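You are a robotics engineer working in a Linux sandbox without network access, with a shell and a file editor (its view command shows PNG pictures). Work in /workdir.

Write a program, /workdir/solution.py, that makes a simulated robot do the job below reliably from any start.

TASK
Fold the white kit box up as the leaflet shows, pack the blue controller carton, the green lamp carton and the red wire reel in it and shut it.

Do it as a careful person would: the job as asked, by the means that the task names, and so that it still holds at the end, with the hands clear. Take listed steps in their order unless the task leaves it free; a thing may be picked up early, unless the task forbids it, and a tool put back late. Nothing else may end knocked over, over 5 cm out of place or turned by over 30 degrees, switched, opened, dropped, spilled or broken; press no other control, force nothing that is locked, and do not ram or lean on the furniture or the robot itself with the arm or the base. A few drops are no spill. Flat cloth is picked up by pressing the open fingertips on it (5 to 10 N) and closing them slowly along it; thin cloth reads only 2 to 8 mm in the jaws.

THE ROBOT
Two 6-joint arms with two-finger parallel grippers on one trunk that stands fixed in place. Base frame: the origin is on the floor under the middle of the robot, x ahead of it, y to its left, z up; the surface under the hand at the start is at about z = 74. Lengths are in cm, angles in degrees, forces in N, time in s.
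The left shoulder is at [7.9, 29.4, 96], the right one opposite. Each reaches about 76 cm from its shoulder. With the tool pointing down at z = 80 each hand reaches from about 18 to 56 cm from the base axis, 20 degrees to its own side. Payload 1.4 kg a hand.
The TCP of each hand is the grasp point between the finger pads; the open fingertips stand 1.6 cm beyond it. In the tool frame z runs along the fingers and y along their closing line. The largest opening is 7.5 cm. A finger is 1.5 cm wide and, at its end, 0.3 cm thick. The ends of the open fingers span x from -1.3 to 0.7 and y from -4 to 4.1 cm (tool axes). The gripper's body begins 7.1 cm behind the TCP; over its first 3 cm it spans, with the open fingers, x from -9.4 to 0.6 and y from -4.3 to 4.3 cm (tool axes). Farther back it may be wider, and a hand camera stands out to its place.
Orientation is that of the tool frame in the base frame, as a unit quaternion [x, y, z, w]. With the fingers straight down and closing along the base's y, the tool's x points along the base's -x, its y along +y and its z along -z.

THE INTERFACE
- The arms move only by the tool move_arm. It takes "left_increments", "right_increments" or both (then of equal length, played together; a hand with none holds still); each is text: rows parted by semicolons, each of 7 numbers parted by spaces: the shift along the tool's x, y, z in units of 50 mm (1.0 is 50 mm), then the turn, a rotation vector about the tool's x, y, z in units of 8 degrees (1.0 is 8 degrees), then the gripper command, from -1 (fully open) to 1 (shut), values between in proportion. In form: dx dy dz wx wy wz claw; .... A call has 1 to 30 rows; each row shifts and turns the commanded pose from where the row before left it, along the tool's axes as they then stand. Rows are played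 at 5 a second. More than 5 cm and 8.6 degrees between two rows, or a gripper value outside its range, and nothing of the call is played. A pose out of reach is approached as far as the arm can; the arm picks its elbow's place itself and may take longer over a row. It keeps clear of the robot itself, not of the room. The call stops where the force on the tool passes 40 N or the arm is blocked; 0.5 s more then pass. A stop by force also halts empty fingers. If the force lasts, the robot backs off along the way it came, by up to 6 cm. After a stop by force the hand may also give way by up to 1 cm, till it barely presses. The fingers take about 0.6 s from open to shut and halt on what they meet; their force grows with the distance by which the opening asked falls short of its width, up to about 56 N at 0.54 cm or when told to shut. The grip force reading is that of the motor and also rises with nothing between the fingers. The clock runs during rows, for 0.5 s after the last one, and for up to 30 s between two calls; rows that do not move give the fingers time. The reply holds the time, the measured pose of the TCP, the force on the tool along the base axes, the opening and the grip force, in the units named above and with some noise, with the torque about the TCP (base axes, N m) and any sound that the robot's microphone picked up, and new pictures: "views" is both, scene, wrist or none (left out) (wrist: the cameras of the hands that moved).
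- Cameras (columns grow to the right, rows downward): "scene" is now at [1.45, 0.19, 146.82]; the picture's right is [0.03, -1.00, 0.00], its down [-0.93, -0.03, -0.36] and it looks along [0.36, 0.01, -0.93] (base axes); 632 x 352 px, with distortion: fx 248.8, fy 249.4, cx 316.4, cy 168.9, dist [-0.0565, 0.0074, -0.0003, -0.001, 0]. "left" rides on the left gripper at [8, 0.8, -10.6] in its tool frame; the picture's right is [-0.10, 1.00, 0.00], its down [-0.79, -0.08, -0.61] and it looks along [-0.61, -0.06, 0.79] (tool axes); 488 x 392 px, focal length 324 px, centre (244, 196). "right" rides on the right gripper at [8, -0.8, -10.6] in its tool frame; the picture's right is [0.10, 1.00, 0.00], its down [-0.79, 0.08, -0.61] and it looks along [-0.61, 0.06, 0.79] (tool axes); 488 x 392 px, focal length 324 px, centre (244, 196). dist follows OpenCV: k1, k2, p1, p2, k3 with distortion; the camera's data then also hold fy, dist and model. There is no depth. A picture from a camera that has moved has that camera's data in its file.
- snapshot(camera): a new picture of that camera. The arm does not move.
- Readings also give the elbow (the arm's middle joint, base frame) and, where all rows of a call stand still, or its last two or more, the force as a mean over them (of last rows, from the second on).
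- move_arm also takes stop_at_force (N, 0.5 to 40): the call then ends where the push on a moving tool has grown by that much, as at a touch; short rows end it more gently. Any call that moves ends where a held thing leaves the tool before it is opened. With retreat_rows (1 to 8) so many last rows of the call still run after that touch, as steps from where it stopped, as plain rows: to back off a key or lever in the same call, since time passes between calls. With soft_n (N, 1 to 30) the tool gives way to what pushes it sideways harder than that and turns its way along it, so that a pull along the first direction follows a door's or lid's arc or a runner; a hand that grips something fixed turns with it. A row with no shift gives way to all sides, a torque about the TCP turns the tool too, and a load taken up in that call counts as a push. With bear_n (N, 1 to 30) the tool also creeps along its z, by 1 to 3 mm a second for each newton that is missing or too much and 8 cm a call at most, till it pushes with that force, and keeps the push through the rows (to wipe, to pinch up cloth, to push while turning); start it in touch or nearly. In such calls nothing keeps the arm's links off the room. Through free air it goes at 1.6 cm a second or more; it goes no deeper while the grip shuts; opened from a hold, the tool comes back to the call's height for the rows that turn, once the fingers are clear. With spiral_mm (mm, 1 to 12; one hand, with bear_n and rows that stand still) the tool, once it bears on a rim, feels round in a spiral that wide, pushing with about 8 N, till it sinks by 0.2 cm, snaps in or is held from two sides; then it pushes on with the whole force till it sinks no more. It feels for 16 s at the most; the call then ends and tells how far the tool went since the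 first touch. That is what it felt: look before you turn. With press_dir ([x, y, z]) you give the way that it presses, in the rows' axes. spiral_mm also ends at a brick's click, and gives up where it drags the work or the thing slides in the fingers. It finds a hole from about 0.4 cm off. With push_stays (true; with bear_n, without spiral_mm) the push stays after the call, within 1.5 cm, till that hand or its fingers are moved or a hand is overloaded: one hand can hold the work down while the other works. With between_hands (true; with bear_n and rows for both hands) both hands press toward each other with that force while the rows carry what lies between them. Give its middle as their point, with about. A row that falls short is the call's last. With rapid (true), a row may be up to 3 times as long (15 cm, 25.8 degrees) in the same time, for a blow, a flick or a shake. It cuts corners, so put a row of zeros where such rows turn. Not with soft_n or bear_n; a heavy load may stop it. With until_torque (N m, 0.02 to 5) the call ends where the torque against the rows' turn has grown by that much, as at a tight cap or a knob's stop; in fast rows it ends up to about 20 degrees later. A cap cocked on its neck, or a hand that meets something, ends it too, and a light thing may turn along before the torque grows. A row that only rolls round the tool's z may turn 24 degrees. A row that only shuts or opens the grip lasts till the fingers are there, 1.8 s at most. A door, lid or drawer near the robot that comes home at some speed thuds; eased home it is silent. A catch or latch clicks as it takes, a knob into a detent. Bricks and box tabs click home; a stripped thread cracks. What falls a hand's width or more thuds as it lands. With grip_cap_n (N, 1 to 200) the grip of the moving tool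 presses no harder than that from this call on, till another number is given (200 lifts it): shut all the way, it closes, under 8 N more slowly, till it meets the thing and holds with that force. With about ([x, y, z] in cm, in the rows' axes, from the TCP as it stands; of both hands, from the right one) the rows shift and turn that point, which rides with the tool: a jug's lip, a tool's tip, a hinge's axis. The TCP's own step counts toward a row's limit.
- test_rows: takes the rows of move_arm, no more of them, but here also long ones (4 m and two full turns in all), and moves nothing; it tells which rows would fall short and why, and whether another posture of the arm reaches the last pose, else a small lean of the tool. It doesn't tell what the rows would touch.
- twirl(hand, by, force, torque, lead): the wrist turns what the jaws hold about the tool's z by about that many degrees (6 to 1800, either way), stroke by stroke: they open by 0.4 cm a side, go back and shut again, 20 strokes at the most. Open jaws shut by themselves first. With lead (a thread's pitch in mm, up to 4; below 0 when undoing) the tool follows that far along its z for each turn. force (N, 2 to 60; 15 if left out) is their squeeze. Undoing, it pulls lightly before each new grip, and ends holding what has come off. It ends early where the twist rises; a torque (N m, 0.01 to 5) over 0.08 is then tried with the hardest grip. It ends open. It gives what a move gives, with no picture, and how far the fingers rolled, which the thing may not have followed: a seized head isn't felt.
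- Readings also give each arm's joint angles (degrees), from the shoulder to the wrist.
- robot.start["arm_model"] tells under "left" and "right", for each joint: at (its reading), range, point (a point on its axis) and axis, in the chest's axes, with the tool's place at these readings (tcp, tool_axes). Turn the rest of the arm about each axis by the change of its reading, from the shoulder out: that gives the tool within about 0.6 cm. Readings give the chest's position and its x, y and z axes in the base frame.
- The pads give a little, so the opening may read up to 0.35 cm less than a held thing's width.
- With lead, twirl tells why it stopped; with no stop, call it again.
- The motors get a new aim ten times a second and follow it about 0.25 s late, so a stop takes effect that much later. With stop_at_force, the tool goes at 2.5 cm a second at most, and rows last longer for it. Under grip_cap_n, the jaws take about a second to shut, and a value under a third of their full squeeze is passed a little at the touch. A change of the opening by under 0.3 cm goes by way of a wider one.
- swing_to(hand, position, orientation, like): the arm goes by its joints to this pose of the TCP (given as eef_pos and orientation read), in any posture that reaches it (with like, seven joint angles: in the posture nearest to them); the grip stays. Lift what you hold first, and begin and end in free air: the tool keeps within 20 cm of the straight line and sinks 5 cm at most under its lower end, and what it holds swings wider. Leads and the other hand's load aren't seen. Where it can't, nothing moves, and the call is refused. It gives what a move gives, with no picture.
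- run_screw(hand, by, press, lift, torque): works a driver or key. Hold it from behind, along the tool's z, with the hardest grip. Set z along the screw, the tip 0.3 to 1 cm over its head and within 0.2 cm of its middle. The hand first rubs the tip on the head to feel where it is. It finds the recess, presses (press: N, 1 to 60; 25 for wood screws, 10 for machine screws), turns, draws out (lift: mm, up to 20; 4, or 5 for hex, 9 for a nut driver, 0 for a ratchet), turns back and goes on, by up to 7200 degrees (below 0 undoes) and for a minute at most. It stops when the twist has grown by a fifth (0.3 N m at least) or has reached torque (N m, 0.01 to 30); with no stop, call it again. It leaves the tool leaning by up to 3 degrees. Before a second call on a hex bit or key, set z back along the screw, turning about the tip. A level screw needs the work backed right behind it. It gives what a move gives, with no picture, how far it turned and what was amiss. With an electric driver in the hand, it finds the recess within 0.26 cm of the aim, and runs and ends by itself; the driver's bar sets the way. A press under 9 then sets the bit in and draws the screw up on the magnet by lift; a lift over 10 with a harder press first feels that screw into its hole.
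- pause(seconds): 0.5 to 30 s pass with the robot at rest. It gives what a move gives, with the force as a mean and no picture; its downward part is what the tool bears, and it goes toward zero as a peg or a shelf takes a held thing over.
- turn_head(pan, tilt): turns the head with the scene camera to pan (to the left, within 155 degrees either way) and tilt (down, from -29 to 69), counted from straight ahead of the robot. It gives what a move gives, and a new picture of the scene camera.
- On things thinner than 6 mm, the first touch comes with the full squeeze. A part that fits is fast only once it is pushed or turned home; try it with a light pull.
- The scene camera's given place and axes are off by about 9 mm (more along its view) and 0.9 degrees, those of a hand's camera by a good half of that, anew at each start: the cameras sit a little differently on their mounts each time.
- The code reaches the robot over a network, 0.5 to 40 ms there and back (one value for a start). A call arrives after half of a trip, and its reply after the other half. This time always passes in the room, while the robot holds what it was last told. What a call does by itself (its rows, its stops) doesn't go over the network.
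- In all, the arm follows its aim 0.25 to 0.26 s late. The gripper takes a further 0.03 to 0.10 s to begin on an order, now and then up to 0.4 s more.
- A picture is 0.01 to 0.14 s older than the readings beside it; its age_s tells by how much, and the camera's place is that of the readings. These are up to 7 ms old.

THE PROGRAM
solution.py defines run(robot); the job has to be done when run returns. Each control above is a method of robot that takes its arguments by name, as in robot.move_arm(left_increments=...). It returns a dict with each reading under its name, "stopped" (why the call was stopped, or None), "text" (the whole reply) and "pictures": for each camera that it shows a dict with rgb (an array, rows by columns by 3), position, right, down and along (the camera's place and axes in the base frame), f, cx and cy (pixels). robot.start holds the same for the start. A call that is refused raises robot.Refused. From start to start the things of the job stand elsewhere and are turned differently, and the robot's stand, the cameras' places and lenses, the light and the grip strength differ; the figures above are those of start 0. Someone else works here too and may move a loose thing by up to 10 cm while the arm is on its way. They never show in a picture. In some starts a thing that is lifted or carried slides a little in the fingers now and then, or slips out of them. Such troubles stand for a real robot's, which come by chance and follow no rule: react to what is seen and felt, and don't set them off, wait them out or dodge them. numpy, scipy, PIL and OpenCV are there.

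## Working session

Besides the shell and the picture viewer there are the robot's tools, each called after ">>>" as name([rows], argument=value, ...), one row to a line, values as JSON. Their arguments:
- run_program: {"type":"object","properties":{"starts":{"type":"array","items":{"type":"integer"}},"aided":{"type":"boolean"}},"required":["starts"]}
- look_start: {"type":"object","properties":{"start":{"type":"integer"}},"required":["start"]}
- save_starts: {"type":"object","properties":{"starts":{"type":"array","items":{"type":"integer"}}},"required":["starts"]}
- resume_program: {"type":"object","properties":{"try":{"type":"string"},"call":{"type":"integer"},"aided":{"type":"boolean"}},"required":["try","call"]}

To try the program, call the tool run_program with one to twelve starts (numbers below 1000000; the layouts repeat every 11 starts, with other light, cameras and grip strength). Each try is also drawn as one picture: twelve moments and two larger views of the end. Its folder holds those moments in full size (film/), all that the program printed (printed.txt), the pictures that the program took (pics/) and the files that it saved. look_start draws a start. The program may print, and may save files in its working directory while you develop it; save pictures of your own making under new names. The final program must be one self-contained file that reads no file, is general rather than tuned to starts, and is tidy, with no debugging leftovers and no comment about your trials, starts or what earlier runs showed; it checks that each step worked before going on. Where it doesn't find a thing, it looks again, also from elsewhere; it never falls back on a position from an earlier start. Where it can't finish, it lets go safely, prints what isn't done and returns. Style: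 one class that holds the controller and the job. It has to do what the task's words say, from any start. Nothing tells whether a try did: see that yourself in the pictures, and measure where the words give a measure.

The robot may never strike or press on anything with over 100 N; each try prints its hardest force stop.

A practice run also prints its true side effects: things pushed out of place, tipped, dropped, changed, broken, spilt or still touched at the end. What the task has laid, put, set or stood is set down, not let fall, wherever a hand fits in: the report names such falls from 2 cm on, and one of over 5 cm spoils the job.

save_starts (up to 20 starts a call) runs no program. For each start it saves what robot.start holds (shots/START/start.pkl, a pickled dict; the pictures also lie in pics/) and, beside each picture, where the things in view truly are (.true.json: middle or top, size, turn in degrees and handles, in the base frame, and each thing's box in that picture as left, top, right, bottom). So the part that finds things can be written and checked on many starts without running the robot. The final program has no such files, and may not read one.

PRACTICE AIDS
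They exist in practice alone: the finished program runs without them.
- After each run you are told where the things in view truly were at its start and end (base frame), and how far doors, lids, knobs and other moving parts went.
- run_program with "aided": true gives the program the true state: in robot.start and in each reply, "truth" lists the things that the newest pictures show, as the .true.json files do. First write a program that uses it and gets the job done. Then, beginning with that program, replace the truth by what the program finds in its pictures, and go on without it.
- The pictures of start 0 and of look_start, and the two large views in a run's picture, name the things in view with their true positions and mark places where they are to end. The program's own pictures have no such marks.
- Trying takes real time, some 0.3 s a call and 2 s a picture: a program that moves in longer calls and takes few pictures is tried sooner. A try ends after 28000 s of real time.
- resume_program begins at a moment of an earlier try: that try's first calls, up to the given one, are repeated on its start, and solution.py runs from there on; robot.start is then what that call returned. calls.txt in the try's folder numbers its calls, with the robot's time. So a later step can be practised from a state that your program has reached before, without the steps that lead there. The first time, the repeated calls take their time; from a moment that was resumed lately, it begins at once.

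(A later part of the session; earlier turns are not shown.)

>>> run_program(starts=[36,37,38,39,40,41,42,43,44,45,46,47], aided=true)

```text
start 36: the program ran to its end; ended at 1546 s after 979 calls; force stops 1, the hardest at 40 N; side effects: none; picture: runs/078_start36/film.png
truly, at the start (base frame, cm): white kit box middle [40.3, 4.3, 74.1], turned -65.0 degrees; blue controller carton middle [36.7, 26.3, 74.9], turned -105.0 degrees; white kit box inside top [40.5, 4.4, 74.3], turned -65.0 degrees; green lamp carton middle [39.8, -20.7, 74.9], turned -94.0 degrees; red wire reel middle [55.1, -15.4, 74.9], turned -40.0 degrees; white kit box right front ear middle [36.6, -9.7, 74.1], turned to -0.0 degrees (shut 90.0, open 0.0); white kit box left front ear middle [27.2, 10.6, 74.1], turned to -0.0 degrees (shut 90.0, open 0.0); white kit box left side middle [35.6, 14.5, 74.1], turned to -0.0 degrees (shut 90.0, open 0.0); white kit box inner wall middle [26.8, -1.9, 74.1], turned to -0.0 degrees (shut 90.0, open 0.0); white kit box wall top middle [29.3, -0.8, 74.1], turned to -0.0 degrees (shut 90.0, open 0.0); white kit box front wall middle [32.0, 0.5, 74.1], turned to -0.0 degrees (shut 90.0, open 0.0); white kit box left back ear middle [44.0, 18.3, 74.1], turned to 0.0 degrees (shut 90.0, open 0.0); white kit box right side middle [45.0, -5.9, 74.1], turned to -0.0 degrees (shut 90.0, open 0.0); white kit box back wall middle [48.7, 8.2, 74.1], turned to -0.0 degrees (shut 90.0, open 0.0); white kit box left lid wing middle [52.7, 21.1, 74.1], turned to 0.0 degrees (shut 90.0, open 0.0); white kit box right back ear middle [53.4, -2.0, 74.1], turned to 0.0 degrees (shut 90.0, open 0.0)
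truly, at the end (base frame, cm): white kit box middle [35.9, 3.3, 74.1], turned -179.0 degrees; blue controller carton middle [39.6, 2.8, 75.2], turned 91.0 degrees; white kit box inside top [35.9, 3.2, 74.3], turned -179.0 degrees; green lamp carton middle [32.5, 5.3, 75.2], turned -179.0 degrees; red wire reel middle [32.3, 0.5, 75.2], turned 148.0 degrees; white kit box wall top middle [35.9, 9.7, 79.3], turned to 86.5 degrees (shut 90.0, open 0.0); white kit box front wall middle [35.9, 10.0, 76.7], turned to 89.4 degrees (shut 90.0, open 0.0); white kit box inner wall middle [35.9, 9.3, 76.8], turned to 92.6 degrees (shut 90.0, open 0.0); white kit box lid flap middle [35.9, 8.9, 76.9], turned to 86.3 degrees (shut 90.0, open 0.0); white kit box lid middle [35.9, 2.6, 79.1], turned to 93.5 degrees (shut 90.0, open 0.0); white kit box back wall middle [36.0, -3.4, 76.7], turned to 87.6 degrees (shut 90.0, open 0.0); white kit box right back ear middle [30.2, -3.1, 76.7], turned to 89.4 degrees (shut 90.0, open 0.0); white kit box right side middle [27.3, 3.2, 76.7], turned to 89.6 degrees (shut 90.0, open 0.0); white kit box right lid wing middle [27.7, 2.8, 77.2], turned to 90.0 degrees (shut 90.0, open 0.0); white kit box left back ear middle [41.8, -2.9, 76.7], turned to 89.5 degrees (shut 90.0, open 0.0); white kit box left lid wing middle [44.0, 3.0, 77.2], turned to 94.0 degrees (shut 90.0, open 0.0)
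truly, parts that move: white kit box right front ear turns from 90 (shut) to 0 (open) degrees: -0 at the start, -36.6 to 159.1 on the way, 89.6 at the end; white kit box left front ear turns from 90 (shut) to 0 (open) degrees: -0 at the start, -54.9 to 152.2 on the way, 89.6 at the end; white kit box left side turns from 90 (shut) to 0 (open) degrees: -0 at the start, -0 to 153.9 on the way, 90 at the end; white kit box inner wall turns from 90 (shut) to 0 (open) degrees: -0 at the start, -0.1 to 107.8 on the way, 92.6 at the end; white kit box wall top turns from 90 (shut) to 0 (open) degrees: -0 at the start, -0.8 to 97.1 on the way, 86.5 at the end; white kit box front wall turns from 90 (shut) to 0 (open) degrees: -0 at the start, -2.6 to 90.7 on the way, 89.4 at the end; white kit box left back ear turns from 90 (shut) to 0 (open) degrees: 0 at the start, -54.9 to 157.3 on the way, 89.5 at the end; white kit box right side turns from 90 (shut) to 0 (open) degrees: -0 at the start, -0.1 to 149.1 on the way, 89.6 at the end

start 37: the program ran to its end; ended at 1495 s after 961 calls; force stops 1, the hardest at 40 N; side effects: none; picture: runs/078_start37/film.png
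truly, at the start (base frame, cm): white kit box middle [42.5, 12.9, 74.1], turned -117.0 degrees; blue controller carton middle [47.0, 43.5, 74.9], turned 15.0 degrees; white kit box inside top [42.7, 12.9, 74.3], turned -117.0 degrees; green lamp carton middle [42.5, -18.1, 74.9], turned -95.0 degrees; red wire reel middle [56.6, -14.8, 74.9], turned 71.0 degrees; white kit box wall top middle [31.7, 18.4, 74.1], turned to -0.0 degrees (shut 90.0, open 0.0); white kit box inner wall middle [29.2, 19.7, 74.1], turned to -0.0 degrees (shut 90.0, open 0.0); white kit box front wall middle [34.3, 17.1, 74.1], turned to -0.0 degrees (shut 90.0, open 0.0); white kit box left front ear middle [39.4, 27.1, 74.1], turned to -0.0 degrees (shut 90.0, open 0.0); white kit box left side middle [47.6, 22.9, 74.1], turned to -0.0 degrees (shut 90.0, open 0.0); white kit box right front ear middle [29.2, 7.1, 74.1], turned to -0.0 degrees (shut 90.0, open 0.0); white kit box right side middle [37.5, 2.9, 74.1], turned to -0.0 degrees (shut 90.0, open 0.0); white kit box back wall middle [50.8, 8.8, 74.1], turned to -0.0 degrees (shut 90.0, open 0.0); white kit box left back ear middle [55.8, 18.8, 74.1], turned to 0.0 degrees (shut 90.0, open 0.0); white kit box right back ear middle [45.7, -1.2, 74.1], turned to 0.0 degrees (shut 90.0, open 0.0); white kit box lid middle [58.5, 4.8, 74.1], turned to -0.0 degrees (shut 90.0, open 0.0)
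truly, at the end (base frame, cm): white kit box middle [36.2, 1.9, 74.1], turned 179.0 degrees; blue controller carton middle [40.0, 1.4, 75.2], turned -90.0 degrees; white kit box inside top [36.2, 1.7, 74.3], turned 179.0 degrees; green lamp carton middle [32.8, 4.0, 75.2], turned 180.0 degrees; red wire reel middle [32.7, -0.9, 75.2], turned -99.0 degrees; white kit box wall top middle [36.2, 8.3, 79.3], turned to 87.1 degrees (shut 90.0, open 0.0); white kit box front wall middle [36.2, 8.6, 76.7], turned to 89.4 degrees (shut 90.0, open 0.0); white kit box inner wall middle [36.2, 7.9, 76.8], turned to 92.1 degrees (shut 90.0, open 0.0); white kit box lid flap middle [36.2, 7.4, 77.1], turned to 86.9 degrees (shut 90.0, open 0.0); white kit box back wall middle [36.1, -4.9, 76.7], turned to 87.5 degrees (shut 90.0, open 0.0); white kit box right back ear middle [30.3, -4.4, 76.7], turned to 89.4 degrees (shut 90.0, open 0.0); white kit box lid middle [36.2, 1.2, 79.2], turned to 92.8 degrees (shut 90.0, open 0.0); white kit box right side middle [27.5, 2.0, 76.7], turned to 89.6 degrees (shut 90.0, open 0.0); white kit box right lid wing middle [27.9, 1.6, 77.3], turned to 89.3 degrees (shut 90.0, open 0.0); white kit box left back ear middle [41.9, -4.5, 76.7], turned to 89.4 degrees (shut 90.0, open 0.0); white kit box left lid wing middle [44.3, 1.4, 77.3], turned to 92.8 degrees (shut 90.0, open 0.0)
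truly, parts that move: white kit box wall top turns from 90 (shut) to 0 (open) degrees: -0 at the start, -0.7 to 94.4 on the way, 87.1 at the end; white kit box inner wall turns from 90 (shut) to 0 (open) degrees: -0 at the start, -0.1 to 105.1 on the way, 92.1 at the end; white kit box front wall turns from 90 (shut) to 0 (open) degrees: -0 at the start, -1.6 to 90.6 on the way, 89.4 at the end; white kit box left front ear turns from 90 (shut) to 0 (open) degrees: -0 at the start, -57.9 to 154.9 on the way, 89.6 at the end; white kit box left side turns from 90 (shut) to 0 (open) degrees: -0 at the start, -0 to 154.8 on the way, 89.6 at the end; white kit box right front ear turns from 90 (shut) to 0 (open) degrees: -0 at the start, -39.8 to 159.4 on the way, 89.6 at the end; white kit box right side turns from 90 (shut) to 0 (open) degrees: -0 at the start, -0 to 149.8 on the way, 89.6 at the end; white kit box back wall turns from 90 (shut) to 0 (open) degrees: -0 at the start, -2.2 to 90.5 on the way, 87.5 at the end

start 38: the program ran to its end; ended at 1546 s after 969 calls; force stops 2, the hardest at 40 N; side effects: none; picture: runs/078_start38/film.png
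truly, at the start (base frame, cm): white kit box middle [43.0, 6.1, 74.1], turned -113.0 degrees; blue controller carton middle [37.4, 38.9, 74.9], turned 71.0 degrees; white kit box inside top [43.1, 6.0, 74.3], turned -113.0 degrees; green lamp carton middle [31.7, -10.3, 74.9], turned 168.0 degrees; red wire reel middle [46.1, -22.7, 74.9], turned -59.0 degrees; white kit box left front ear middle [38.8, 20.0, 74.1], turned to -0.0 degrees (shut 90.0, open 0.0); white kit box right side middle [38.6, -4.3, 74.1], turned to -0.0 degrees (shut 90.0, open 0.0); white kit box right front ear middle [30.1, -0.7, 74.1], turned to -0.0 degrees (shut 90.0, open 0.0); white kit box front wall middle [34.5, 9.6, 74.1], turned to -0.0 degrees (shut 90.0, open 0.0); white kit box wall top middle [31.8, 10.8, 74.1], turned to -0.0 degrees (shut 90.0, open 0.0); white kit box left side middle [47.3, 16.4, 74.1], turned to -0.0 degrees (shut 90.0, open 0.0); white kit box inner wall middle [29.2, 11.9, 74.1], turned to -0.0 degrees (shut 90.0, open 0.0); white kit box right back ear middle [47.1, -7.8, 74.1], turned to 0.0 degrees (shut 90.0, open 0.0); white kit box left back ear middle [55.8, 12.9, 74.1], turned to 0.0 degrees (shut 90.0, open 0.0); white kit box back wall middle [51.5, 2.5, 74.1], turned to -0.0 degrees (shut 90.0, open 0.0); white kit box right lid wing middle [55.9, -10.3, 74.1], turned to 0.0 degrees (shut 90.0, open 0.0)
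truly, at the end (base frame, cm): white kit box middle [36.2, 2.2, 74.1], turned 179.0 degrees; blue controller carton middle [40.0, 1.7, 75.2], turned -91.0 degrees; white kit box inside top [36.2, 2.0, 74.3], turned 179.0 degrees; green lamp carton middle [33.0, 4.2, 75.2], turned 179.0 degrees; red wire reel middle [32.5, -0.7, 75.2], turned 56.0 degrees; white kit box wall top middle [36.3, 8.5, 79.3], turned to 81.3 degrees (shut 90.0, open 0.0); white kit box front wall middle [36.3, 8.9, 76.7], turned to 89.5 degrees (shut 90.0, open 0.0); white kit box inner wall middle [36.3, 8.2, 76.8], turned to 97.8 degrees (shut 90.0, open 0.0); white kit box lid flap middle [36.3, 7.7, 76.7], turned to 85.5 degrees (shut 90.0, open 0.0); white kit box back wall middle [36.0, -4.6, 76.7], turned to 87.6 degrees (shut 90.0, open 0.0); white kit box right back ear middle [30.2, -4.0, 76.7], turned to 89.5 degrees (shut 90.0, open 0.0); white kit box lid middle [36.2, 1.5, 79.0], turned to 94.3 degrees (shut 90.0, open 0.0); white kit box right side middle [27.5, 2.4, 76.7], turned to 89.7 degrees (shut 90.0, open 0.0); white kit box right lid wing middle [27.9, 1.9, 77.1], turned to 89.6 degrees (shut 90.0, open 0.0); white kit box left back ear middle [41.8, -4.3, 76.7], turned to 89.5 degrees (shut 90.0, open 0.0); white kit box left side middle [44.8, 2.0, 76.7], turned to 89.7 degrees (shut 90.0, open 0.0)
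truly, parts that move: white kit box left front ear turns from 90 (shut) to 0 (open) degrees: -0 at the start, -50.3 to 154.3 on the way, 89.6 at the end; white kit box right side turns from 90 (shut) to 0 (open) degrees: -0 at the start, -0 to 150 on the way, 89.7 at the end; white kit box right front ear turns from 90 (shut) to 0 (open) degrees: -0 at the start, -40.2 to 159.5 on the way, 89.6 at the end; white kit box front wall turns from 90 (shut) to 0 (open) degrees: -0 at the start, -0.2 to 90.8 on the way, 89.5 at the end; white kit box wall top turns from 90 (shut) to 0 (open) degrees: -0 at the start, -0.4 to 84.8 on the way, 81.3 at the end; white kit box left side turns from 90 (shut) to 0 (open) degrees: -0 at the start, -0 to 152.7 on the way, 89.7 at the end; white kit box inner wall turns from 90 (shut) to 0 (open) degrees: -0 at the start, -0 to 109.1 on the way, 97.8 at the end; white kit box right back ear turns from 90 (shut) to 0 (open) degrees: 0 at the start, -40.1 to 160.2 on the way, 89.5 at the end

start 39: the program ran to its end; ended at 1439 s after 893 calls; force stops 0; side effects: none; picture: runs/078_start39/film.png
truly, at the start (base frame, cm): white kit box middle [40.4, -2.8, 74.1], turned -69.0 degrees; blue controller carton middle [35.5, 17.3, 74.9], turned 165.0 degrees; white kit box inside top [40.6, -2.7, 74.3], turned -69.0 degrees; green lamp carton middle [49.6, -23.9, 74.9], turned -169.0 degrees; red wire reel middle [25.4, -31.4, 74.9], turned -29.0 degrees; white kit box left front ear middle [27.7, 4.3, 74.1], turned to -0.0 degrees (shut 90.0, open 0.0); white kit box right front ear middle [35.8, -16.6, 74.1], turned to -0.0 degrees (shut 90.0, open 0.0); white kit box inner wall middle [26.4, -8.2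, 74.1], turned to -0.0 degrees (shut 90.0, open 0.0); white kit box left side middle [36.4, 7.7, 74.1], turned to -0.0 degrees (shut 90.0, open 0.0); white kit box wall top middle [29.1, -7.1, 74.1], turned to -0.0 degrees (shut 90.0, open 0.0); white kit box front wall middle [31.8, -6.1, 74.1], turned to -0.0 degrees (shut 90.0, open 0.0); white kit box right side middle [44.4, -13.3, 74.1], turned to -0.0 degrees (shut 90.0, open 0.0); white kit box left back ear middle [44.9, 11.0, 74.1], turned to 0.0 degrees (shut 90.0, open 0.0); white kit box back wall middle [49.0, 0.5, 74.1], turned to -0.0 degrees (shut 90.0, open 0.0); white kit box right back ear middle [53.0, -9.9, 74.1], turned to 0.0 degrees (shut 90.0, open 0.0); white kit box left lid wing middle [53.8, 13.2, 74.1], turned to 0.0 degrees (shut 90.0, open 0.0)
truly, at the end (base frame, cm): white kit box middle [36.9, 2.2, 74.1], turned 178.0 degrees; blue controller carton middle [40.7, 1.4, 75.2], turned 89.0 degrees; white kit box inside top [36.9, 2.1, 74.3], turned 178.0 degrees; green lamp carton middle [33.8, 4.1, 75.2], turned 177.0 degrees; red wire reel middle [33.2, -0.6, 75.2], turned 168.0 degrees; white kit box wall top middle [37.1, 8.6, 79.3], turned to 83.3 degrees (shut 90.0, open 0.0); white kit box front wall middle [37.1, 8.9, 76.7], turned to 89.5 degrees (shut 90.0, open 0.0); white kit box inner wall middle [37.1, 8.2, 76.8], turned to 95.8 degrees (shut 90.0, open 0.0); white kit box lid flap middle [37.1, 7.8, 76.5], turned to 85.8 degrees (shut 90.0, open 0.0); white kit box back wall middle [36.6, -4.5, 76.7], turned to 88.8 degrees (shut 90.0, open 0.0); white kit box right back ear middle [30.9, -3.9, 76.7], turned to 89.5 degrees (shut 90.0, open 0.0); white kit box left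 back ear middle [42.5, -4.3, 76.7], turned to 89.5 degrees (shut 90.0, open 0.0); white kit box lid middle [36.9, 1.6, 78.9], turned to 94.2 degrees (shut 90.0, open 0.0); white kit box right side middle [28.2, 2.6, 76.7], turned to 89.7 degrees (shut 90.0, open 0.0); white kit box right lid wing middle [28.7, 2.1, 77.0], turned to 89.6 degrees (shut 90.0, open 0.0); white kit box left lid wing middle [45.0, 1.6, 77.0], turned to 93.5 degrees (shut 90.0, open 0.0)
truly, parts that move: white kit box left front ear turns from 90 (shut) to 0 (open) degrees: -0 at the start, -44.3 to 155.3 on the way, 89.6 at the end; white kit box right front ear turns from 90 (shut) to 0 (open) degrees: -0 at the start, -46.3 to 158.5 on the way, 89.6 at the end; white kit box inner wall turns from 90 (shut) to 0 (open) degrees: -0 at the start, -0 to 108.4 on the way, 95.8 at the end; white kit box left side turns from 90 (shut) to 0 (open) degrees: -0 at the start, -0 to 151 on the way, 89.7 at the end; white kit box wall top turns from 90 (shut) to 0 (open) degrees: -0 at the start, -0.1 to 88.2 on the way, 83.3 at the end; white kit box front wall turns from 90 (shut) to 0 (open) degrees: -0 at the start, -0.3 to 91.1 on the way, 89.5 at the end; white kit box right side turns from 90 (shut) to 0 (open) degrees: -0 at the start, -0 to 151.5 on the way, 89.7 at the end; white kit box left back ear turns from 90 (shut) to 0 (open) degrees: 0 at the start, -44.3 to 158 on the way, 89.5 at the end

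start 40: the program ran to its end; ended at 1566 s after 970 calls; force stops 0; side effects: none; picture: runs/078_start40/film.png
truly, at the start (base frame, cm): white kit box middle [49.0, -3.1, 74.1], turned -178.0 degrees; blue controller carton middle [34.0, 22.0, 74.9], turned 58.0 degrees; white kit box inside top [49.0, -3.2, 74.3], turned -178.0 degrees; green lamp carton middle [30.5, -11.0, 74.9], turned 61.0 degrees; red wire reel middle [38.3, -33.2, 74.9], turned 127.0 degrees; white kit box right back ear middle [38.1, -12.6, 74.1], turned to 0.0 degrees (shut 90.0, open 0.0); white kit box right front ear middle [37.6, 5.9, 74.1], turned to -0.0 degrees (shut 90.0, open 0.0); white kit box right lid wing middle [39.4, -21.6, 74.1], turned to 0.0 degrees (shut 90.0, open 0.0); white kit box right side middle [37.8, -3.4, 74.1], turned to -0.0 degrees (shut 90.0, open 0.0); white kit box back wall middle [49.3, -12.3, 74.1], turned to -0.0 degrees (shut 90.0, open 0.0); white kit box lid middle [49.5, -21.0, 74.1], turned to -0.0 degrees (shut 90.0, open 0.0); white kit box wall top middle [48.7, 9.0, 74.1], turned to -0.0 degrees (shut 90.0, open 0.0); white kit box inner wall middle [48.6, 11.9, 74.1], turned to -0.0 degrees (shut 90.0, open 0.0); white kit box front wall middle [48.8, 6.1, 74.1], turned to -0.0 degrees (shut 90.0, open 0.0); white kit box lid flap middle [49.7, -29.2, 74.1], turned to 0.0 degrees (shut 90.0, open 0.0); white kit box left lid wing middle [59.6, -21.0, 74.1], turned to 0.0 degrees (shut 90.0, open 0.0)
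truly, at the end (base frame, cm): white kit box middle [35.7, 2.2, 74.1], turned -180.0 degrees; blue controller carton middle [39.4, 1.7, 75.2], turned -90.0 degrees; white kit box inside top [35.7, 2.0, 74.3], turned -180.0 degrees; green lamp carton middle [32.5, 4.3, 75.2], turned 1.0 degrees; red wire reel middle [32.5, -0.7, 75.2], turned -118.0 degrees; white kit box wall top middle [35.7, 8.5, 79.3], turned to 83.2 degrees (shut 90.0, open 0.0); white kit box front wall middle [35.7, 8.9, 76.7], turned to 89.5 degrees (shut 90.0, open 0.0); white kit box inner wall middle [35.7, 8.1, 76.8], turned to 95.9 degrees (shut 90.0, open 0.0); white kit box lid flap middle [35.7, 7.7, 76.6], turned to 85.0 degrees (shut 90.0, open 0.0); white kit box back wall middle [35.7, -4.6, 76.7], turned to 87.7 degrees (shut 90.0, open 0.0); white kit box right back ear middle [29.9, -4.2, 76.7], turned to 89.5 degrees (shut 90.0, open 0.0); white kit box left back ear middle [41.5, -4.2, 76.7], turned to 89.5 degrees (shut 90.0, open 0.0); white kit box lid middle [35.7, 1.5, 79.0], turned to 94.7 degrees (shut 90.0, open 0.0); white kit box right side middle [27.1, 2.2, 76.7], turned to 89.7 degrees (shut 90.0, open 0.0); white kit box left side middle [44.4, 2.2, 76.7], turned to 89.8 degrees (shut 90.0, open 0.0); white kit box left lid wing middle [43.8, 1.7, 77.1], turned to 95.0 degrees (shut 90.0, open 0.0)
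truly, parts that move: white kit box right back ear turns from 90 (shut) to 0 (open) degrees: 0 at the start, -58.6 to 158.8 on the way, 89.5 at the end; white kit box right front ear turns from 90 (shut) to 0 (open) degrees: -0 at the start, -58.7 to 159.7 on the way, 89.6 at the end; white kit box right lid wing turns from 90 (shut) to 0 (open) degrees: 0 at the start, 0 to 159.4 on the way, 89.4 at the end; white kit box right side turns from 90 (shut) to 0 (open) degrees: -0 at the start, -0 to 155 on the way, 89.7 at the end; white kit box back wall turns from 90 (shut) to 0 (open) degrees: -0 at the start, -2 to 90.5 on the way, 87.7 at the end; white kit box lid turns from 90 (shut) to 0 (open) degrees: -0 at the start, -6.1 to 94.7 on the way, 94.7 at the end; white kit box wall top turns from 90 (shut) to 0 (open) degrees: -0 at the start, -0.4 to 86.4 on the way, 83.2 at the end; white kit box inner wall turns from 90 (shut) to 0 (open) degrees: -0 at the start, -0 to 107.8 on the way, 95.9 at the end

start 41: the program ran to its end; ended at 1477 s after 928 calls; force stops 1, the hardest at 40 N; side effects: none; picture: runs/078_start41/film.png
truly, at the start (base frame, cm): white kit box middle [45.1, 12.5, 74.1], turned -46.0 degrees; blue controller carton middle [22.5, 1.0, 74.9], turned -106.0 degrees; white kit box inside top [45.2, 12.6, 74.3], turned -46.0 degrees; green lamp carton middle [50.6, -18.0, 74.9], turned 44.0 degrees; red wire reel middle [32.2, -11.6, 74.9], turned -117.0 degrees; white kit box left front ear middle [30.7, 14.2, 74.1], turned to -0.0 degrees (shut 90.0, open 0.0); white kit box right front ear middle [46.1, -2.0, 74.1], turned to -0.0 degrees (shut 90.0, open 0.0); white kit box left side middle [37.3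, 20.6, 74.1], turned to -0.0 degrees (shut 90.0, open 0.0); white kit box front wall middle [38.4, 6.1, 74.1], turned to -0.0 degrees (shut 90.0, open 0.0); white kit box wall top middle [36.3, 4.1, 74.1], turned to -0.0 degrees (shut 90.0, open 0.0); white kit box inner wall middle [34.3, 2.2, 74.1], turned to -0.0 degrees (shut 90.0, open 0.0); white kit box left back ear middle [44.0, 27.0, 74.1], turned to 0.0 degrees (shut 90.0, open 0.0); white kit box back wall middle [51.8, 18.9, 74.1], turned to -0.0 degrees (shut 90.0, open 0.0); white kit box right side middle [52.8, 4.4, 74.1], turned to -0.0 degrees (shut 90.0, open 0.0); white kit box left lid wing middle [51.3, 32.4, 74.1], turned to 0.0 degrees (shut 90.0, open 0.0); white kit box right back ear middle [59.5, 10.8, 74.1], turned to 0.0 degrees (shut 90.0, open 0.0)
truly, at the end (base frame, cm): white kit box middle [35.6, 2.7, 74.1], turned -179.0 degrees; blue controller carton middle [39.5, 3.3, 75.2], turned -89.0 degrees; white kit box inside top [35.6, 2.5, 74.3], turned -179.0 degrees; green lamp carton middle [32.5, 5.0, 75.2], turned 1.0 degrees; red wire reel middle [32.3, 0.2, 75.2], turned -49.0 degrees; white kit box wall top middle [35.5, 9.0, 79.3], turned to 83.3 degrees (shut 90.0, open 0.0); white kit box front wall middle [35.5, 9.4, 76.7], turned to 89.5 degrees (shut 90.0, open 0.0); white kit box inner wall middle [35.5, 8.6, 76.8], turned to 95.8 degrees (shut 90.0, open 0.0); white kit box lid flap middle [35.5, 8.2, 76.7], turned to 85.2 degrees (shut 90.0, open 0.0); white kit box back wall middle [35.7, -4.1, 76.7], turned to 87.7 degrees (shut 90.0, open 0.0); white kit box right back ear middle [29.9, -3.7, 76.7], turned to 89.5 degrees (shut 90.0, open 0.0); white kit box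 lid middle [35.6, 2.0, 79.0], turned to 94.6 degrees (shut 90.0, open 0.0); white kit box left back ear middle [41.5, -3.6, 76.7], turned to 89.5 degrees (shut 90.0, open 0.0); white kit box right side middle [26.9, 2.6, 76.7], turned to 89.8 degrees (shut 90.0, open 0.0); white kit box right lid wing middle [27.4, 2.1, 77.1], turned to 89.9 degrees (shut 90.0, open 0.0); white kit box left side middle [44.2, 2.8, 76.7], turned to 89.9 degrees (shut 90.0, open 0.0)
truly, parts that move: white kit box left front ear turns from 90 (shut) to 0 (open) degrees: -0 at the start, -49.3 to 153.3 on the way, 89.6 at the end; white kit box right front ear turns from 90 (shut) to 0 (open) degrees: -0 at the start, -59.8 to 160 on the way, 89.6 at the end; white kit box left side turns from 90 (shut) to 0 (open) degrees: -0 at the start, -0 to 152.3 on the way, 89.9 at the end; white kit box front wall turns from 90 (shut) to 0 (open) degrees: -0 at the start, -2.5 to 91.3 on the way, 89.5 at the end; white kit box wall top turns from 90 (shut) to 0 (open) degrees: -0 at the start, -0.6 to 86.4 on the way, 83.3 at the end; white kit box inner wall turns from 90 (shut) to 0 (open) degrees: -0 at the start, -0 to 107.6 on the way, 95.8 at the end; white kit box left back ear turns from 90 (shut) to 0 (open) degrees: 0 at the start, -49.3 to 153.9 on the way, 89.5 at the end; white kit box back wall turns from 90 (shut) to 0 (open) degrees: -0 at the start, -3.8 to 90.5 on the way, 87.7 at the end

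start 42: the program ran to its end; ended at 1433 s after 881 calls; force stops 1, the hardest at 40 N; side effects: none; picture: runs/078_start42/film.png
truly, at the start (base frame, cm): white kit box middle [52.8, -9.4, 74.1], turned -26.0 degrees; blue controller carton middle [35.3, 11.2, 74.9], turned 138.0 degrees; white kit box inside top [52.9, -9.2, 74.3], turned -26.0 degrees; green lamp carton middle [34.2, 0.1, 74.9], turned 168.0 degrees; red wire reel middle [30.2, -31.0, 74.9], turned 76.0 degrees; white kit box left side middle [42.7, -4.4, 74.1], turned to -0.0 degrees (shut 90.0, open 0.0); white kit box left back ear middle [46.8, 3.8, 74.1], turned to 0.0 degrees (shut 90.0, open 0.0); white kit box left front ear middle [38.6, -12.7, 74.1], turned to -0.0 degrees (shut 90.0, open 0.0); white kit box inner wall middle [46.1, -22.8, 74.1], turned to -0.0 degrees (shut 90.0, open 0.0); white kit box left lid wing middle [51.8, 11.5, 74.1], turned to 0.0 degrees (shut 90.0, open 0.0); white kit box wall top middle [47.4, -20.2, 74.1], turned to -0.0 degrees (shut 90.0, open 0.0); white kit box front wall middle [48.7, -17.6, 74.1], turned to -0.0 degrees (shut 90.0, open 0.0); white kit box back wall middle [56.9, -1.1, 74.1], turned to -0.0 degrees (shut 90.0, open 0.0); white kit box lid middle [60.8, 6.7, 74.1], turned to -0.0 degrees (shut 90.0, open 0.0); white kit box right front ear middle [58.7, -22.6, 74.1], turned to -0.0 degrees (shut 90.0, open 0.0); white kit box lid flap middle [64.4, 14.1, 74.1], turned to 0.0 degrees (shut 90.0, open 0.0)
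truly, at the end (base frame, cm): white kit box middle [36.5, 2.8, 74.1], turned -178.0 degrees; blue controller carton middle [40.3, 2.4, 75.2], turned 92.0 degrees; white kit box inside top [36.5, 2.6, 74.3], turned -178.0 degrees; green lamp carton middle [33.0, 4.9, 75.2], turned -177.0 degrees; red wire reel middle [33.4, -0.2, 75.2], turned -170.0 degrees; white kit box wall top middle [36.2, 9.1, 79.3], turned to 84.6 degrees (shut 90.0, open 0.0); white kit box front wall middle [36.2, 9.5, 76.7], turned to 89.5 degrees (shut 90.0, open 0.0); white kit box inner wall middle [36.3, 8.8, 76.8], turned to 94.6 degrees (shut 90.0, open 0.0); white kit box lid flap middle [36.3, 8.3, 76.8], turned to 85.8 degrees (shut 90.0, open 0.0); white kit box right back ear middle [31.0, -3.8, 76.7], turned to 89.5 degrees (shut 90.0, open 0.0); white kit box back wall middle [36.8, -4.0, 76.7], turned to 87.6 degrees (shut 90.0, open 0.0); white kit box lid middle [36.5, 2.1, 79.1], turned to 94.0 degrees (shut 90.0, open 0.0); white kit box right side middle [27.8, 2.4, 76.7], turned to 89.6 degrees (shut 90.0, open 0.0); white kit box right lid wing middle [28.3, 2.0, 77.2], turned to 89.4 degrees (shut 90.0, open 0.0); white kit box left back ear middle [42.6, -3.3, 76.7], turned to 89.5 degrees (shut 90.0, open 0.0); white kit box left lid wing middle [44.6, 2.7, 77.2], turned to 94.8 degrees (shut 90.0, open 0.0)
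truly, parts that move: white kit box left side turns from 90 (shut) to 0 (open) degrees: -0 at the start, -0 to 152.1 on the way, 89.8 at the end; white kit box left back ear turns from 90 (shut) to 0 (open) degrees: 0 at the start, -48.6 to 153.2 on the way, 89.5 at the end; white kit box left front ear turns from 90 (shut) to 0 (open) degrees: -0 at the start, -48.6 to 154.3 on the way, 89.6 at the end; white kit box inner wall turns from 90 (shut) to 0 (open) degrees: -0 at the start, -0 to 109 on the way, 94.6 at the end; white kit box left lid wing turns from 90 (shut) to 0 (open) degrees: 0 at the start, 0 to 167 on the way, 94.8 at the end; white kit box wall top turns from 90 (shut) to 0 (open) degrees: -0 at the start, -0.6 to 94.1 on the way, 84.6 at the end; white kit box front wall turns from 90 (shut) to 0 (open) degrees: -0 at the start, -1.6 to 90.8 on the way, 89.5 at the end; white kit box back wall turns from 90 (shut) to 0 (open) degrees: -0 at the start, -2.1 to 90.5 on the way, 87.6 at the end

start 43: the program ran to its end; ended at 1493 s after 948 calls; force stops 1, the hardest at 40 N; side effects: none; picture: runs/078_start43/film.png
truly, at the start (base frame, cm): white kit box middle [41.7, -10.6, 74.1], turned -49.0 degrees; blue controller carton middle [23.9, 26.0, 74.9], turned -136.0 degrees; white kit box inside top [41.8, -10.5, 74.3], turned -49.0 degrees; green lamp carton middle [31.6, -44.0, 74.9], turned -171.0 degrees; red wire reel middle [43.5, -38.0, 74.9], turned -107.0 degrees; white kit box inner wall middle [30.3, -20.4, 74.1], turned to -0.0 degrees (shut 90.0, open 0.0); white kit box wall top middle [32.5, -18.5, 74.1], turned to -0.0 degrees (shut 90.0, open 0.0); white kit box front wall middle [34.6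, -16.6, 74.1], turned to -0.0 degrees (shut 90.0, open 0.0); white kit box right front ear middle [41.9, -25.2, 74.1], turned to -0.0 degrees (shut 90.0, open 0.0); white kit box left front ear middle [27.4, -8.1, 74.1], turned to -0.0 degrees (shut 90.0, open 0.0); white kit box right side middle [49.0, -19.2, 74.1], turned to -0.0 degrees (shut 90.0, open 0.0); white kit box left side middle [34.4, -2.1, 74.1], turned to -0.0 degrees (shut 90.0, open 0.0); white kit box back wall middle [48.7, -4.6, 74.1], turned to -0.0 degrees (shut 90.0, open 0.0); white kit box right back ear middle [55.9, -13.2, 74.1], turned to 0.0 degrees (shut 90.0, open 0.0); white kit box left lid wing middle [49.0, 8.9, 74.1], turned to 0.0 degrees (shut 90.0, open 0.0); white kit box left back ear middle [41.4, 3.8, 74.1], turned to 0.0 degrees (shut 90.0, open 0.0)
truly, at the end (base frame, cm): white kit box middle [36.6, 1.2, 74.1], turned 179.0 degrees; blue controller carton middle [40.5, 0.5, 75.2], turned 89.0 degrees; white kit box inside top [36.6, 1.1, 74.3], turned 179.0 degrees; green lamp carton middle [33.5, 3.3, 75.2], turned 178.0 degrees; red wire reel middle [33.1, -1.7, 75.2], turned -7.0 degrees; white kit box wall top middle [36.7, 7.6, 79.3], turned to 90.4 degrees (shut 90.0, open 0.0); white kit box front wall middle [36.7, 7.9, 76.7], turned to 89.4 degrees (shut 90.0, open 0.0); white kit box inner wall middle [36.7, 7.2, 76.7], turned to 88.8 degrees (shut 90.0, open 0.0); white kit box lid flap middle [36.7, 6.8, 76.9], turned to 86.1 degrees (shut 90.0, open 0.0); white kit box back wall middle [36.4, -5.5, 76.7], turned to 87.6 degrees (shut 90.0, open 0.0); white kit box right back ear middle [30.6, -5.0, 76.7], turned to 89.4 degrees (shut 90.0, open 0.0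); white kit box left back ear middle [42.2, -5.2, 76.7], turned to 89.4 degrees (shut 90.0, open 0.0); white kit box lid middle [36.5, 0.5, 79.1], turned to 93.6 degrees (shut 90.0, open 0.0); white kit box right side middle [27.9, 1.4, 76.7], turned to 89.6 degrees (shut 90.0, open 0.0); white kit box right lid wing middle [28.3, 1.0, 77.2], turned to 90.0 degrees (shut 90.0, open 0.0); white kit box left lid wing middle [44.7, 0.6, 77.2], turned to 91.3 degrees (shut 90.0, open 0.0)
truly, parts that move: white kit box inner wall turns from 90 (shut) to 0 (open) degrees: -0 at the start, -0 to 107.8 on the way, 88.8 at the end; white kit box wall top turns from 90 (shut) to 0 (open) degrees: -0 at the start, -1.2 to 96.5 on the way, 90.4 at the end; white kit box front wall turns from 90 (shut) to 0 (open) degrees: -0 at the start, -1.3 to 90.7 on the way, 89.4 at the end; white kit box right front ear turns from 90 (shut) to 0 (open) degrees: -0 at the start, -34.3 to 159.1 on the way, 89.6 at the end; white kit box left front ear turns from 90 (shut) to 0 (open) degrees: -0 at the start, -58.7 to 157.3 on the way, 89.6 at the end; white kit box right side turns from 90 (shut) to 0 (open) degrees: -0 at the start, -0 to 148.5 on the way, 89.6 at the end; white kit box left side turns from 90 (shut) to 0 (open) degrees: -0 at the start, -0 to 155 on the way, 89.6 at the end; white kit box back wall turns from 90 (shut) to 0 (open) degrees: -0 at the start, -3.3 to 90.5 on the way, 87.6 at the end

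start 44: the program ran to its end; ended at 1492 s after 936 calls; force stops 4, the hardest at 40 N; side effects: none; picture: runs/078_start44/film.png
truly, at the start (base frame, cm): white kit box middle [41.4, 5.3, 74.1], turned -72.0 degrees; blue controller carton middle [48.2, 29.4, 74.9], turned 101.0 degrees; white kit box inside top [41.6, 5.4, 74.3], turned -72.0 degrees; green lamp carton middle [53.8, -11.6, 74.9], turned 55.0 degrees; red wire reel middle [38.1, -16.1, 74.9], turned -119.0 degrees; white kit box right front ear middle [36.0, -8.2, 74.1], turned to -0.0 degrees (shut 90.0, open 0.0); white kit box inner wall middle [27.1, 0.8, 74.1], turned to -0.0 degrees (shut 90.0, open 0.0); white kit box left front ear middle [29.2, 13.2, 74.1], turned to -0.0 degrees (shut 90.0, open 0.0); white kit box wall top middle [29.9, 1.7, 74.1], turned to -0.0 degrees (shut 90.0, open 0.0); white kit box front wall middle [32.6, 2.5, 74.1], turned to -0.0 degrees (shut 90.0, open 0.0); white kit box right side middle [44.8, -5.4, 74.1], turned to -0.0 degrees (shut 90.0, open 0.0); white kit box left side middle [38.0, 16.0, 74.1], turned to -0.0 degrees (shut 90.0, open 0.0); white kit box left back ear middle [46.8, 18.8, 74.1], turned to 0.0 degrees (shut 90.0, open 0.0); white kit box right back ear middle [53.5, -2.6, 74.1], turned to 0.0 degrees (shut 90.0, open 0.0); white kit box back wall middle [50.2, 8.1, 74.1], turned to -0.0 degrees (shut 90.0, open 0.0); white kit box left lid wing middle [55.7, 20.4, 74.1], turned to 0.0 degrees (shut 90.0, open 0.0)
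truly, at the end (base frame, cm): white kit box middle [35.7, 2.2, 74.1], turned 179.0 degrees; blue controller carton middle [39.6, 1.4, 75.2], turned 90.0 degrees; white kit box inside top [35.7, 2.0, 74.3], turned 179.0 degrees; green lamp carton middle [32.5, 4.5, 75.2], turned -1.0 degrees; red wire reel middle [31.9, -0.7, 75.2], turned -37.0 degrees; white kit box wall top middle [35.8, 8.6, 79.3], turned to 81.8 degrees (shut 90.0, open 0.0); white kit box front wall middle [35.8, 8.9, 76.7], turned to 89.5 degrees (shut 90.0, open 0.0); white kit box inner wall middle [35.8, 8.2, 76.8], turned to 97.3 degrees (shut 90.0, open 0.0); white kit box lid flap middle [35.8, 7.8, 76.5], turned to 85.3 degrees (shut 90.0, open 0.0); white kit box back wall middle [35.7, -4.5, 76.7], turned to 88.5 degrees (shut 90.0, open 0.0); white kit box right back ear middle [29.8, -4.0, 76.7], turned to 89.5 degrees (shut 90.0, open 0.0); white kit box lid middle [35.7, 1.6, 78.9], turned to 94.6 degrees (shut 90.0, open 0.0); white kit box left back ear middle [41.4, -4.2, 76.7], turned to 89.5 degrees (shut 90.0, open 0.0); white kit box right side middle [27.1, 2.3, 76.7], turned to 89.7 degrees (shut 90.0, open 0.0); white kit box right lid wing middle [27.5, 1.9, 77.0], turned to 89.7 degrees (shut 90.0, open 0.0); white kit box left side middle [44.4, 2.1, 76.7], turned to 90.4 degrees (shut 90.0, open 0.0)
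truly, parts that move: white kit box right front ear turns from 90 (shut) to 0 (open) degrees: -0 at the start, -34.1 to 159.9 on the way, 89.6 at the end; white kit box inner wall turns from 90 (shut) to 0 (open) degrees: -0 at the start, -0 to 108.2 on the way, 97.3 at the end; white kit box left front ear turns from 90 (shut) to 0 (open) degrees: -0 at the start, -42.6 to 154.4 on the way, 89.6 at the end; white kit box wall top turns from 90 (shut) to 0 (open) degrees: -0 at the start, -0.7 to 91.8 on the way, 81.8 at the end; white kit box front wall turns from 90 (shut) to 0 (open) degrees: -0 at the start, -1.1 to 91 on the way, 89.5 at the end; white kit box right side turns from 90 (shut) to 0 (open) degrees: -0 at the start, -0 to 148.4 on the way, 89.7 at the end; white kit box left side turns from 90 (shut) to 0 (open) degrees: -0 at the start, -0 to 150.5 on the way, 90.4 at the end; white kit box left back ear turns from 90 (shut) to 0 (open) degrees: 0 at the start, -42.5 to 156.5 on the way, 89.5 at the end

start 45: the program ran to its end; ended at 1557 s after 979 calls; force stops 0; side effects: none; picture: runs/078_start45/film.png
truly, at the start (base frame, cm): white kit box middle [33.1, 9.7, 74.1], turned -116.0 degrees; blue controller carton middle [40.9, 30.2, 74.9], turned -129.0 degrees; white kit box inside top [33.2, 9.6, 74.3], turned -116.0 degrees; green lamp carton middle [27.9, -28.6, 74.9], turned 153.0 degrees; red wire reel middle [37.9, -25.3, 74.9], turned -120.0 degrees; white kit box left side middle [38.0, 19.8, 74.1], turned to -0.0 degrees (shut 90.0, open 0.0); white kit box left front ear middle [29.7, 23.8, 74.1], turned to -0.0 degrees (shut 90.0, open 0.0); white kit box left back ear middle [46.2, 15.8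, 74.1], turned to 0.0 degrees (shut 90.0, open 0.0); white kit box right back ear middle [36.4, -4.4, 74.1], turned to 0.0 degrees (shut 90.0, open 0.0); white kit box right lid wing middle [45.0, -7.4, 74.1], turned to 0.0 degrees (shut 90.0, open 0.0); white kit box front wall middle [24.8, 13.8, 74.1], turned to -0.0 degrees (shut 90.0, open 0.0); white kit box back wall middle [41.4, 5.7, 74.1], turned to -0.0 degrees (shut 90.0, open 0.0); white kit box wall top middle [22.2, 15.0, 74.1], turned to -0.0 degrees (shut 90.0, open 0.0); white kit box inner wall middle [19.6, 16.3, 74.1], turned to -0.0 degrees (shut 90.0, open 0.0); white kit box right side middle [28.2, -0.4, 74.1], turned to -0.0 degrees (shut 90.0, open 0.0); white kit box left lid wing middle [53.9, 10.8, 74.1], turned to 0.0 degrees (shut 90.0, open 0.0)
truly, at the end (base frame, cm): white kit box middle [36.1, 1.4, 74.1], turned 180.0 degrees; blue controller carton middle [39.8, 1.0, 75.2], turned 90.0 degrees; white kit box inside top [36.1, 1.2, 74.3], turned 180.0 degrees; green lamp carton middle [33.1, 3.6, 75.2], turned -179.0 degrees; red wire reel middle [32.6, -1.1, 75.2], turned -27.0 degrees; white kit box wall top middle [36.1, 7.8, 79.3], turned to 83.6 degrees (shut 90.0, open 0.0); white kit box front wall middle [36.1, 8.1, 76.7], turned to 89.5 degrees (shut 90.0, open 0.0); white kit box inner wall middle [36.1, 7.4, 76.8], turned to 95.6 degrees (shut 90.0, open 0.0); white kit box lid flap middle [36.1, 6.9, 76.6], turned to 85.0 degrees (shut 90.0, open 0.0); white kit box back wall middle [36.0, -5.4, 76.7], turned to 87.7 degrees (shut 90.0, open 0.0); white kit box right back ear middle [30.2, -4.9, 76.7], turned to 89.5 degrees (shut 90.0, open 0.0); white kit box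 left back ear middle [41.9, -5.0, 76.7], turned to 89.5 degrees (shut 90.0, open 0.0); white kit box lid middle [36.1, 0.7, 79.0], turned to 94.7 degrees (shut 90.0, open 0.0); white kit box right side middle [27.4, 1.4, 76.7], turned to 89.7 degrees (shut 90.0, open 0.0); white kit box right lid wing middle [27.9, 0.9, 77.1], turned to 89.3 degrees (shut 90.0, open 0.0); white kit box left side middle [44.7, 1.4, 76.7], turned to 89.7 degrees (shut 90.0, open 0.0)
truly, parts that move: white kit box left side turns from 90 (shut) to 0 (open) degrees: -0 at the start, -0 to 151.8 on the way, 89.7 at the end; white kit box left front ear turns from 90 (shut) to 0 (open) degrees: -0 at the start, -47.4 to 156.2 on the way, 89.6 at the end; white kit box left back ear turns from 90 (shut) to 0 (open) degrees: 0 at the start, -47.4 to 152.2 on the way, 89.5 at the end; white kit box right back ear turns from 90 (shut) to 0 (open) degrees: 0 at the start, -45 to 159.3 on the way, 89.5 at the end; white kit box right lid wing turns from 90 (shut) to 0 (open) degrees: 0 at the start, 0 to 165.3 on the way, 89.3 at the end; white kit box front wall turns from 90 (shut) to 0 (open) degrees: -0 at the start, -0.3 to 90.8 on the way, 89.5 at the end; white kit box back wall turns from 90 (shut) to 0 (open) degrees: -0 at the start, -2.7 to 90.7 on the way, 87.7 at the end; white kit box wall top turns from 90 (shut) to 0 (open) degrees: -0 at the start, -0.2 to 92.1 on the way, 83.6 at the end

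start 46: the program ran to its end; ended at 1641 s after 1039 calls; force stops 1, the hardest at 40 N; side effects: none; picture: runs/078_start46/film.png
truly, at the start (base frame, cm): white kit box middle [37.2, 7.1, 74.1], turned -94.0 degrees; blue controller carton middle [22.4, 28.5, 74.9], turned -149.0 degrees; white kit box inside top [37.4, 7.1, 74.3], turned -94.0 degrees; green lamp carton middle [21.5, -28.6, 74.9], turned -104.0 degrees; red wire reel middle [54.5, -27.0, 74.9], turned -81.0 degrees; white kit box front wall middle [28.0, 7.7, 74.1], turned to -0.0 degrees (shut 90.0, open 0.0); white kit box wall top middle [25.1, 7.8, 74.1], turned to -0.0 degrees (shut 90.0, open 0.0); white kit box inner wall middle [22.3, 8.0, 74.1], turned to -0.0 degrees (shut 90.0, open 0.0); white kit box left front ear middle [28.7, 18.8, 74.1], turned to -0.0 degrees (shut 90.0, open 0.0); white kit box left side middle [37.9, 18.3, 74.1], turned to -0.0 degrees (shut 90.0, open 0.0); white kit box right front ear middle [27.3, -3.5, 74.1], turned to -0.0 degrees (shut 90.0, open 0.0); white kit box right side middle [36.5, -4.1, 74.1], turned to -0.0 degrees (shut 90.0, open 0.0); white kit box back wall middle [46.4, 6.5, 74.1], turned to -0.0 degrees (shut 90.0, open 0.0); white kit box left back ear middle [47.1, 17.7, 74.1], turned to 0.0 degrees (shut 90.0, open 0.0); white kit box right back ear middle [45.7, -4.6, 74.1], turned to 0.0 degrees (shut 90.0, open 0.0); white kit box lid middle [55.1, 6.0, 74.1], turned to -0.0 degrees (shut 90.0, open 0.0)
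truly, at the end (base frame, cm): white kit box middle [34.9, 2.5, 74.1], turned -179.0 degrees; blue controller carton middle [38.8, 1.9, 75.2], turned 91.0 degrees; white kit box inside top [34.9, 2.3, 74.3], turned -179.0 degrees; green lamp carton middle [31.7, 4.6, 75.2], turned -179.0 degrees; red wire reel middle [31.4, -0.4, 75.2], turned -68.0 degrees; white kit box wall top middle [34.7, 8.8, 79.3], turned to 88.1 degrees (shut 90.0, open 0.0); white kit box front wall middle [34.7, 9.1, 76.7], turned to 89.4 degrees (shut 90.0, open 0.0); white kit box inner wall middle [34.8, 8.4, 76.8], turned to 91.1 degrees (shut 90.0, open 0.0); white kit box lid flap middle [34.8, 8.0, 76.8], turned to 85.8 degrees (shut 90.0, open 0.0); white kit box back wall middle [35.0, -4.3, 76.7], turned to 87.6 degrees (shut 90.0, open 0.0); white kit box right back ear middle [29.2, -4.0, 76.7], turned to 89.5 degrees (shut 90.0, open 0.0); white kit box lid middle [34.9, 1.7, 79.1], turned to 93.9 degrees (shut 90.0, open 0.0); white kit box right side middle [26.2, 2.3, 76.7], turned to 89.7 degrees (shut 90.0, open 0.0); white kit box left back ear middle [40.8, -3.8, 76.7], turned to 89.5 degrees (shut 90.0, open 0.0); white kit box right lid wing middle [26.7, 1.8, 77.2], turned to 89.2 degrees (shut 90.0, open 0.0); white kit box left side middle [43.5, 2.6, 76.7], turned to 89.8 degrees (shut 90.0, open 0.0)
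truly, parts that move: white kit box front wall turns from 90 (shut) to 0 (open) degrees: -0 at the start, -1.2 to 90.7 on the way, 89.4 at the end; white kit box wall top turns from 90 (shut) to 0 (open) degrees: -0 at the start, -0.5 to 97.5 on the way, 88.1 at the end; white kit box inner wall turns from 90 (shut) to 0 (open) degrees: -0 at the start, -0 to 103.5 on the way, 91.1 at the end; white kit box left front ear turns from 90 (shut) to 0 (open) degrees: -0 at the start, -57.9 to 157.5 on the way, 89.6 at the end; white kit box left side turns from 90 (shut) to 0 (open) degrees: -0 at the start, -0 to 154.7 on the way, 89.8 at the end; white kit box right front ear turns from 90 (shut) to 0 (open) degrees: -0 at the start, -53.6 to 159.1 on the way, 89.6 at the end; white kit box right side turns from 90 (shut) to 0 (open) degrees: -0 at the start, -0 to 153.5 on the way, 89.7 at the end; white kit box back wall turns from 90 (shut) to 0 (open) degrees: -0 at the start, -2.3 to 90.5 on the way, 87.6 at the end

start 47: the program ran to its end; ended at 1504 s after 933 calls; force stops 0; side effects: none; picture: runs/078_start47/film.png
truly, at the start (base frame, cm): white kit box middle [40.3, 4.3, 74.1], turned -65.0 degrees; blue controller carton middle [36.7, 26.3, 74.9], turned -105.0 degrees; white kit box inside top [40.5, 4.4, 74.3], turned -65.0 degrees; green lamp carton middle [39.8, -20.7, 74.9], turned -94.0 degrees; red wire reel middle [55.1, -15.4, 74.9], turned -40.0 degrees; white kit box left side middle [35.6, 14.5, 74.1], turned to -0.0 degrees (shut 90.0, open 0.0); white kit box left back ear middle [44.0, 18.3, 74.1], turned to 0.0 degrees (shut 90.0, open 0.0); white kit box left front ear middle [27.2, 10.6, 74.1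], turned to -0.0 degrees (shut 90.0, open 0.0); white kit box back wall middle [48.7, 8.2, 74.1], turned to -0.0 degrees (shut 90.0, open 0.0); white kit box front wall middle [32.0, 0.5, 74.1], turned to -0.0 degrees (shut 90.0, open 0.0); white kit box left lid wing middle [52.7, 21.1, 74.1], turned to 0.0 degrees (shut 90.0, open 0.0); white kit box wall top middle [29.3, -0.7, 74.1], turned to -0.0 degrees (shut 90.0, open 0.0); white kit box inner wall middle [26.8, -1.9, 74.1], turned to -0.0 degrees (shut 90.0, open 0.0); white kit box lid middle [56.6, 11.8, 74.1], turned to -0.0 degrees (shut 90.0, open 0.0); white kit box right side middle [45.0, -5.8, 74.1], turned to -0.0 degrees (shut 90.0, open 0.0); white kit box right back ear middle [53.4, -2.0, 74.1], turned to 0.0 degrees (shut 90.0, open 0.0)
truly, at the end (base frame, cm): white kit box middle [35.9, 2.6, 74.1], turned -180.0 degrees; blue controller carton middle [40.0, 1.9, 75.2], turned 91.0 degrees; white kit box inside top [35.9, 2.5, 74.3], turned -180.0 degrees; green lamp carton middle [32.5, 4.6, 75.2], turned -180.0 degrees; red wire reel middle [32.4, -0.6, 75.2], turned 153.0 degrees; white kit box wall top middle [35.9, 9.0, 79.3], turned to 85.9 degrees (shut 90.0, open 0.0); white kit box front wall middle [35.9, 9.3, 76.7], turned to 89.5 degrees (shut 90.0, open 0.0); white kit box inner wall middle [35.9, 8.6, 76.8], turned to 93.3 degrees (shut 90.0, open 0.0); white kit box lid flap middle [35.9, 8.2, 76.6], turned to 84.8 degrees (shut 90.0, open 0.0); white kit box back wall middle [36.0, -4.1, 76.7], turned to 87.7 degrees (shut 90.0, open 0.0); white kit box right back ear middle [30.2, -3.7, 76.7], turned to 89.5 degrees (shut 90.0, open 0.0); white kit box lid middle [35.9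, 1.9, 79.0], turned to 95.0 degrees (shut 90.0, open 0.0); white kit box right side middle [27.3, 2.6, 76.7], turned to 89.7 degrees (shut 90.0, open 0.0); white kit box left back ear middle [41.8, -3.7, 76.7], turned to 89.5 degrees (shut 90.0, open 0.0); white kit box left side middle [44.6, 2.7, 76.7], turned to 89.8 degrees (shut 90.0, open 0.0); white kit box left lid wing middle [44.0, 2.2, 77.1], turned to 94.3 degrees (shut 90.0, open 0.0)
truly, parts that move: white kit box left side turns from 90 (shut) to 0 (open) degrees: -0 at the start, -0 to 151.8 on the way, 89.8 at the end; white kit box left back ear turns from 90 (shut) to 0 (open) degrees: 0 at the start, -47.3 to 156 on the way, 89.5 at the end; white kit box left front ear turns from 90 (shut) to 0 (open) degrees: -0 at the start, -47.3 to 159.2 on the way, 89.6 at the end; white kit box back wall turns from 90 (shut) to 0 (open) degrees: -0 at the start, -12.1 to 90.5 on the way, 87.7 at the end; white kit box front wall turns from 90 (shut) to 0 (open) degrees: -0 at the start, -2.9 to 91 on the way, 89.5 at the end; white kit box left lid wing turns from 90 (shut) to 0 (open) degrees: 0 at the start, 0 to 166.2 on the way, 94.3 at the end; white kit box wall top turns from 90 (shut) to 0 (open) degrees: -0 at the start, -0.6 to 90.1 on the way, 85.9 at the end; white kit box inner wall turns from 90 (shut) to 0 (open) degrees: -0 at the start, -0 to 109.5 on the way, 93.3 at the end
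```

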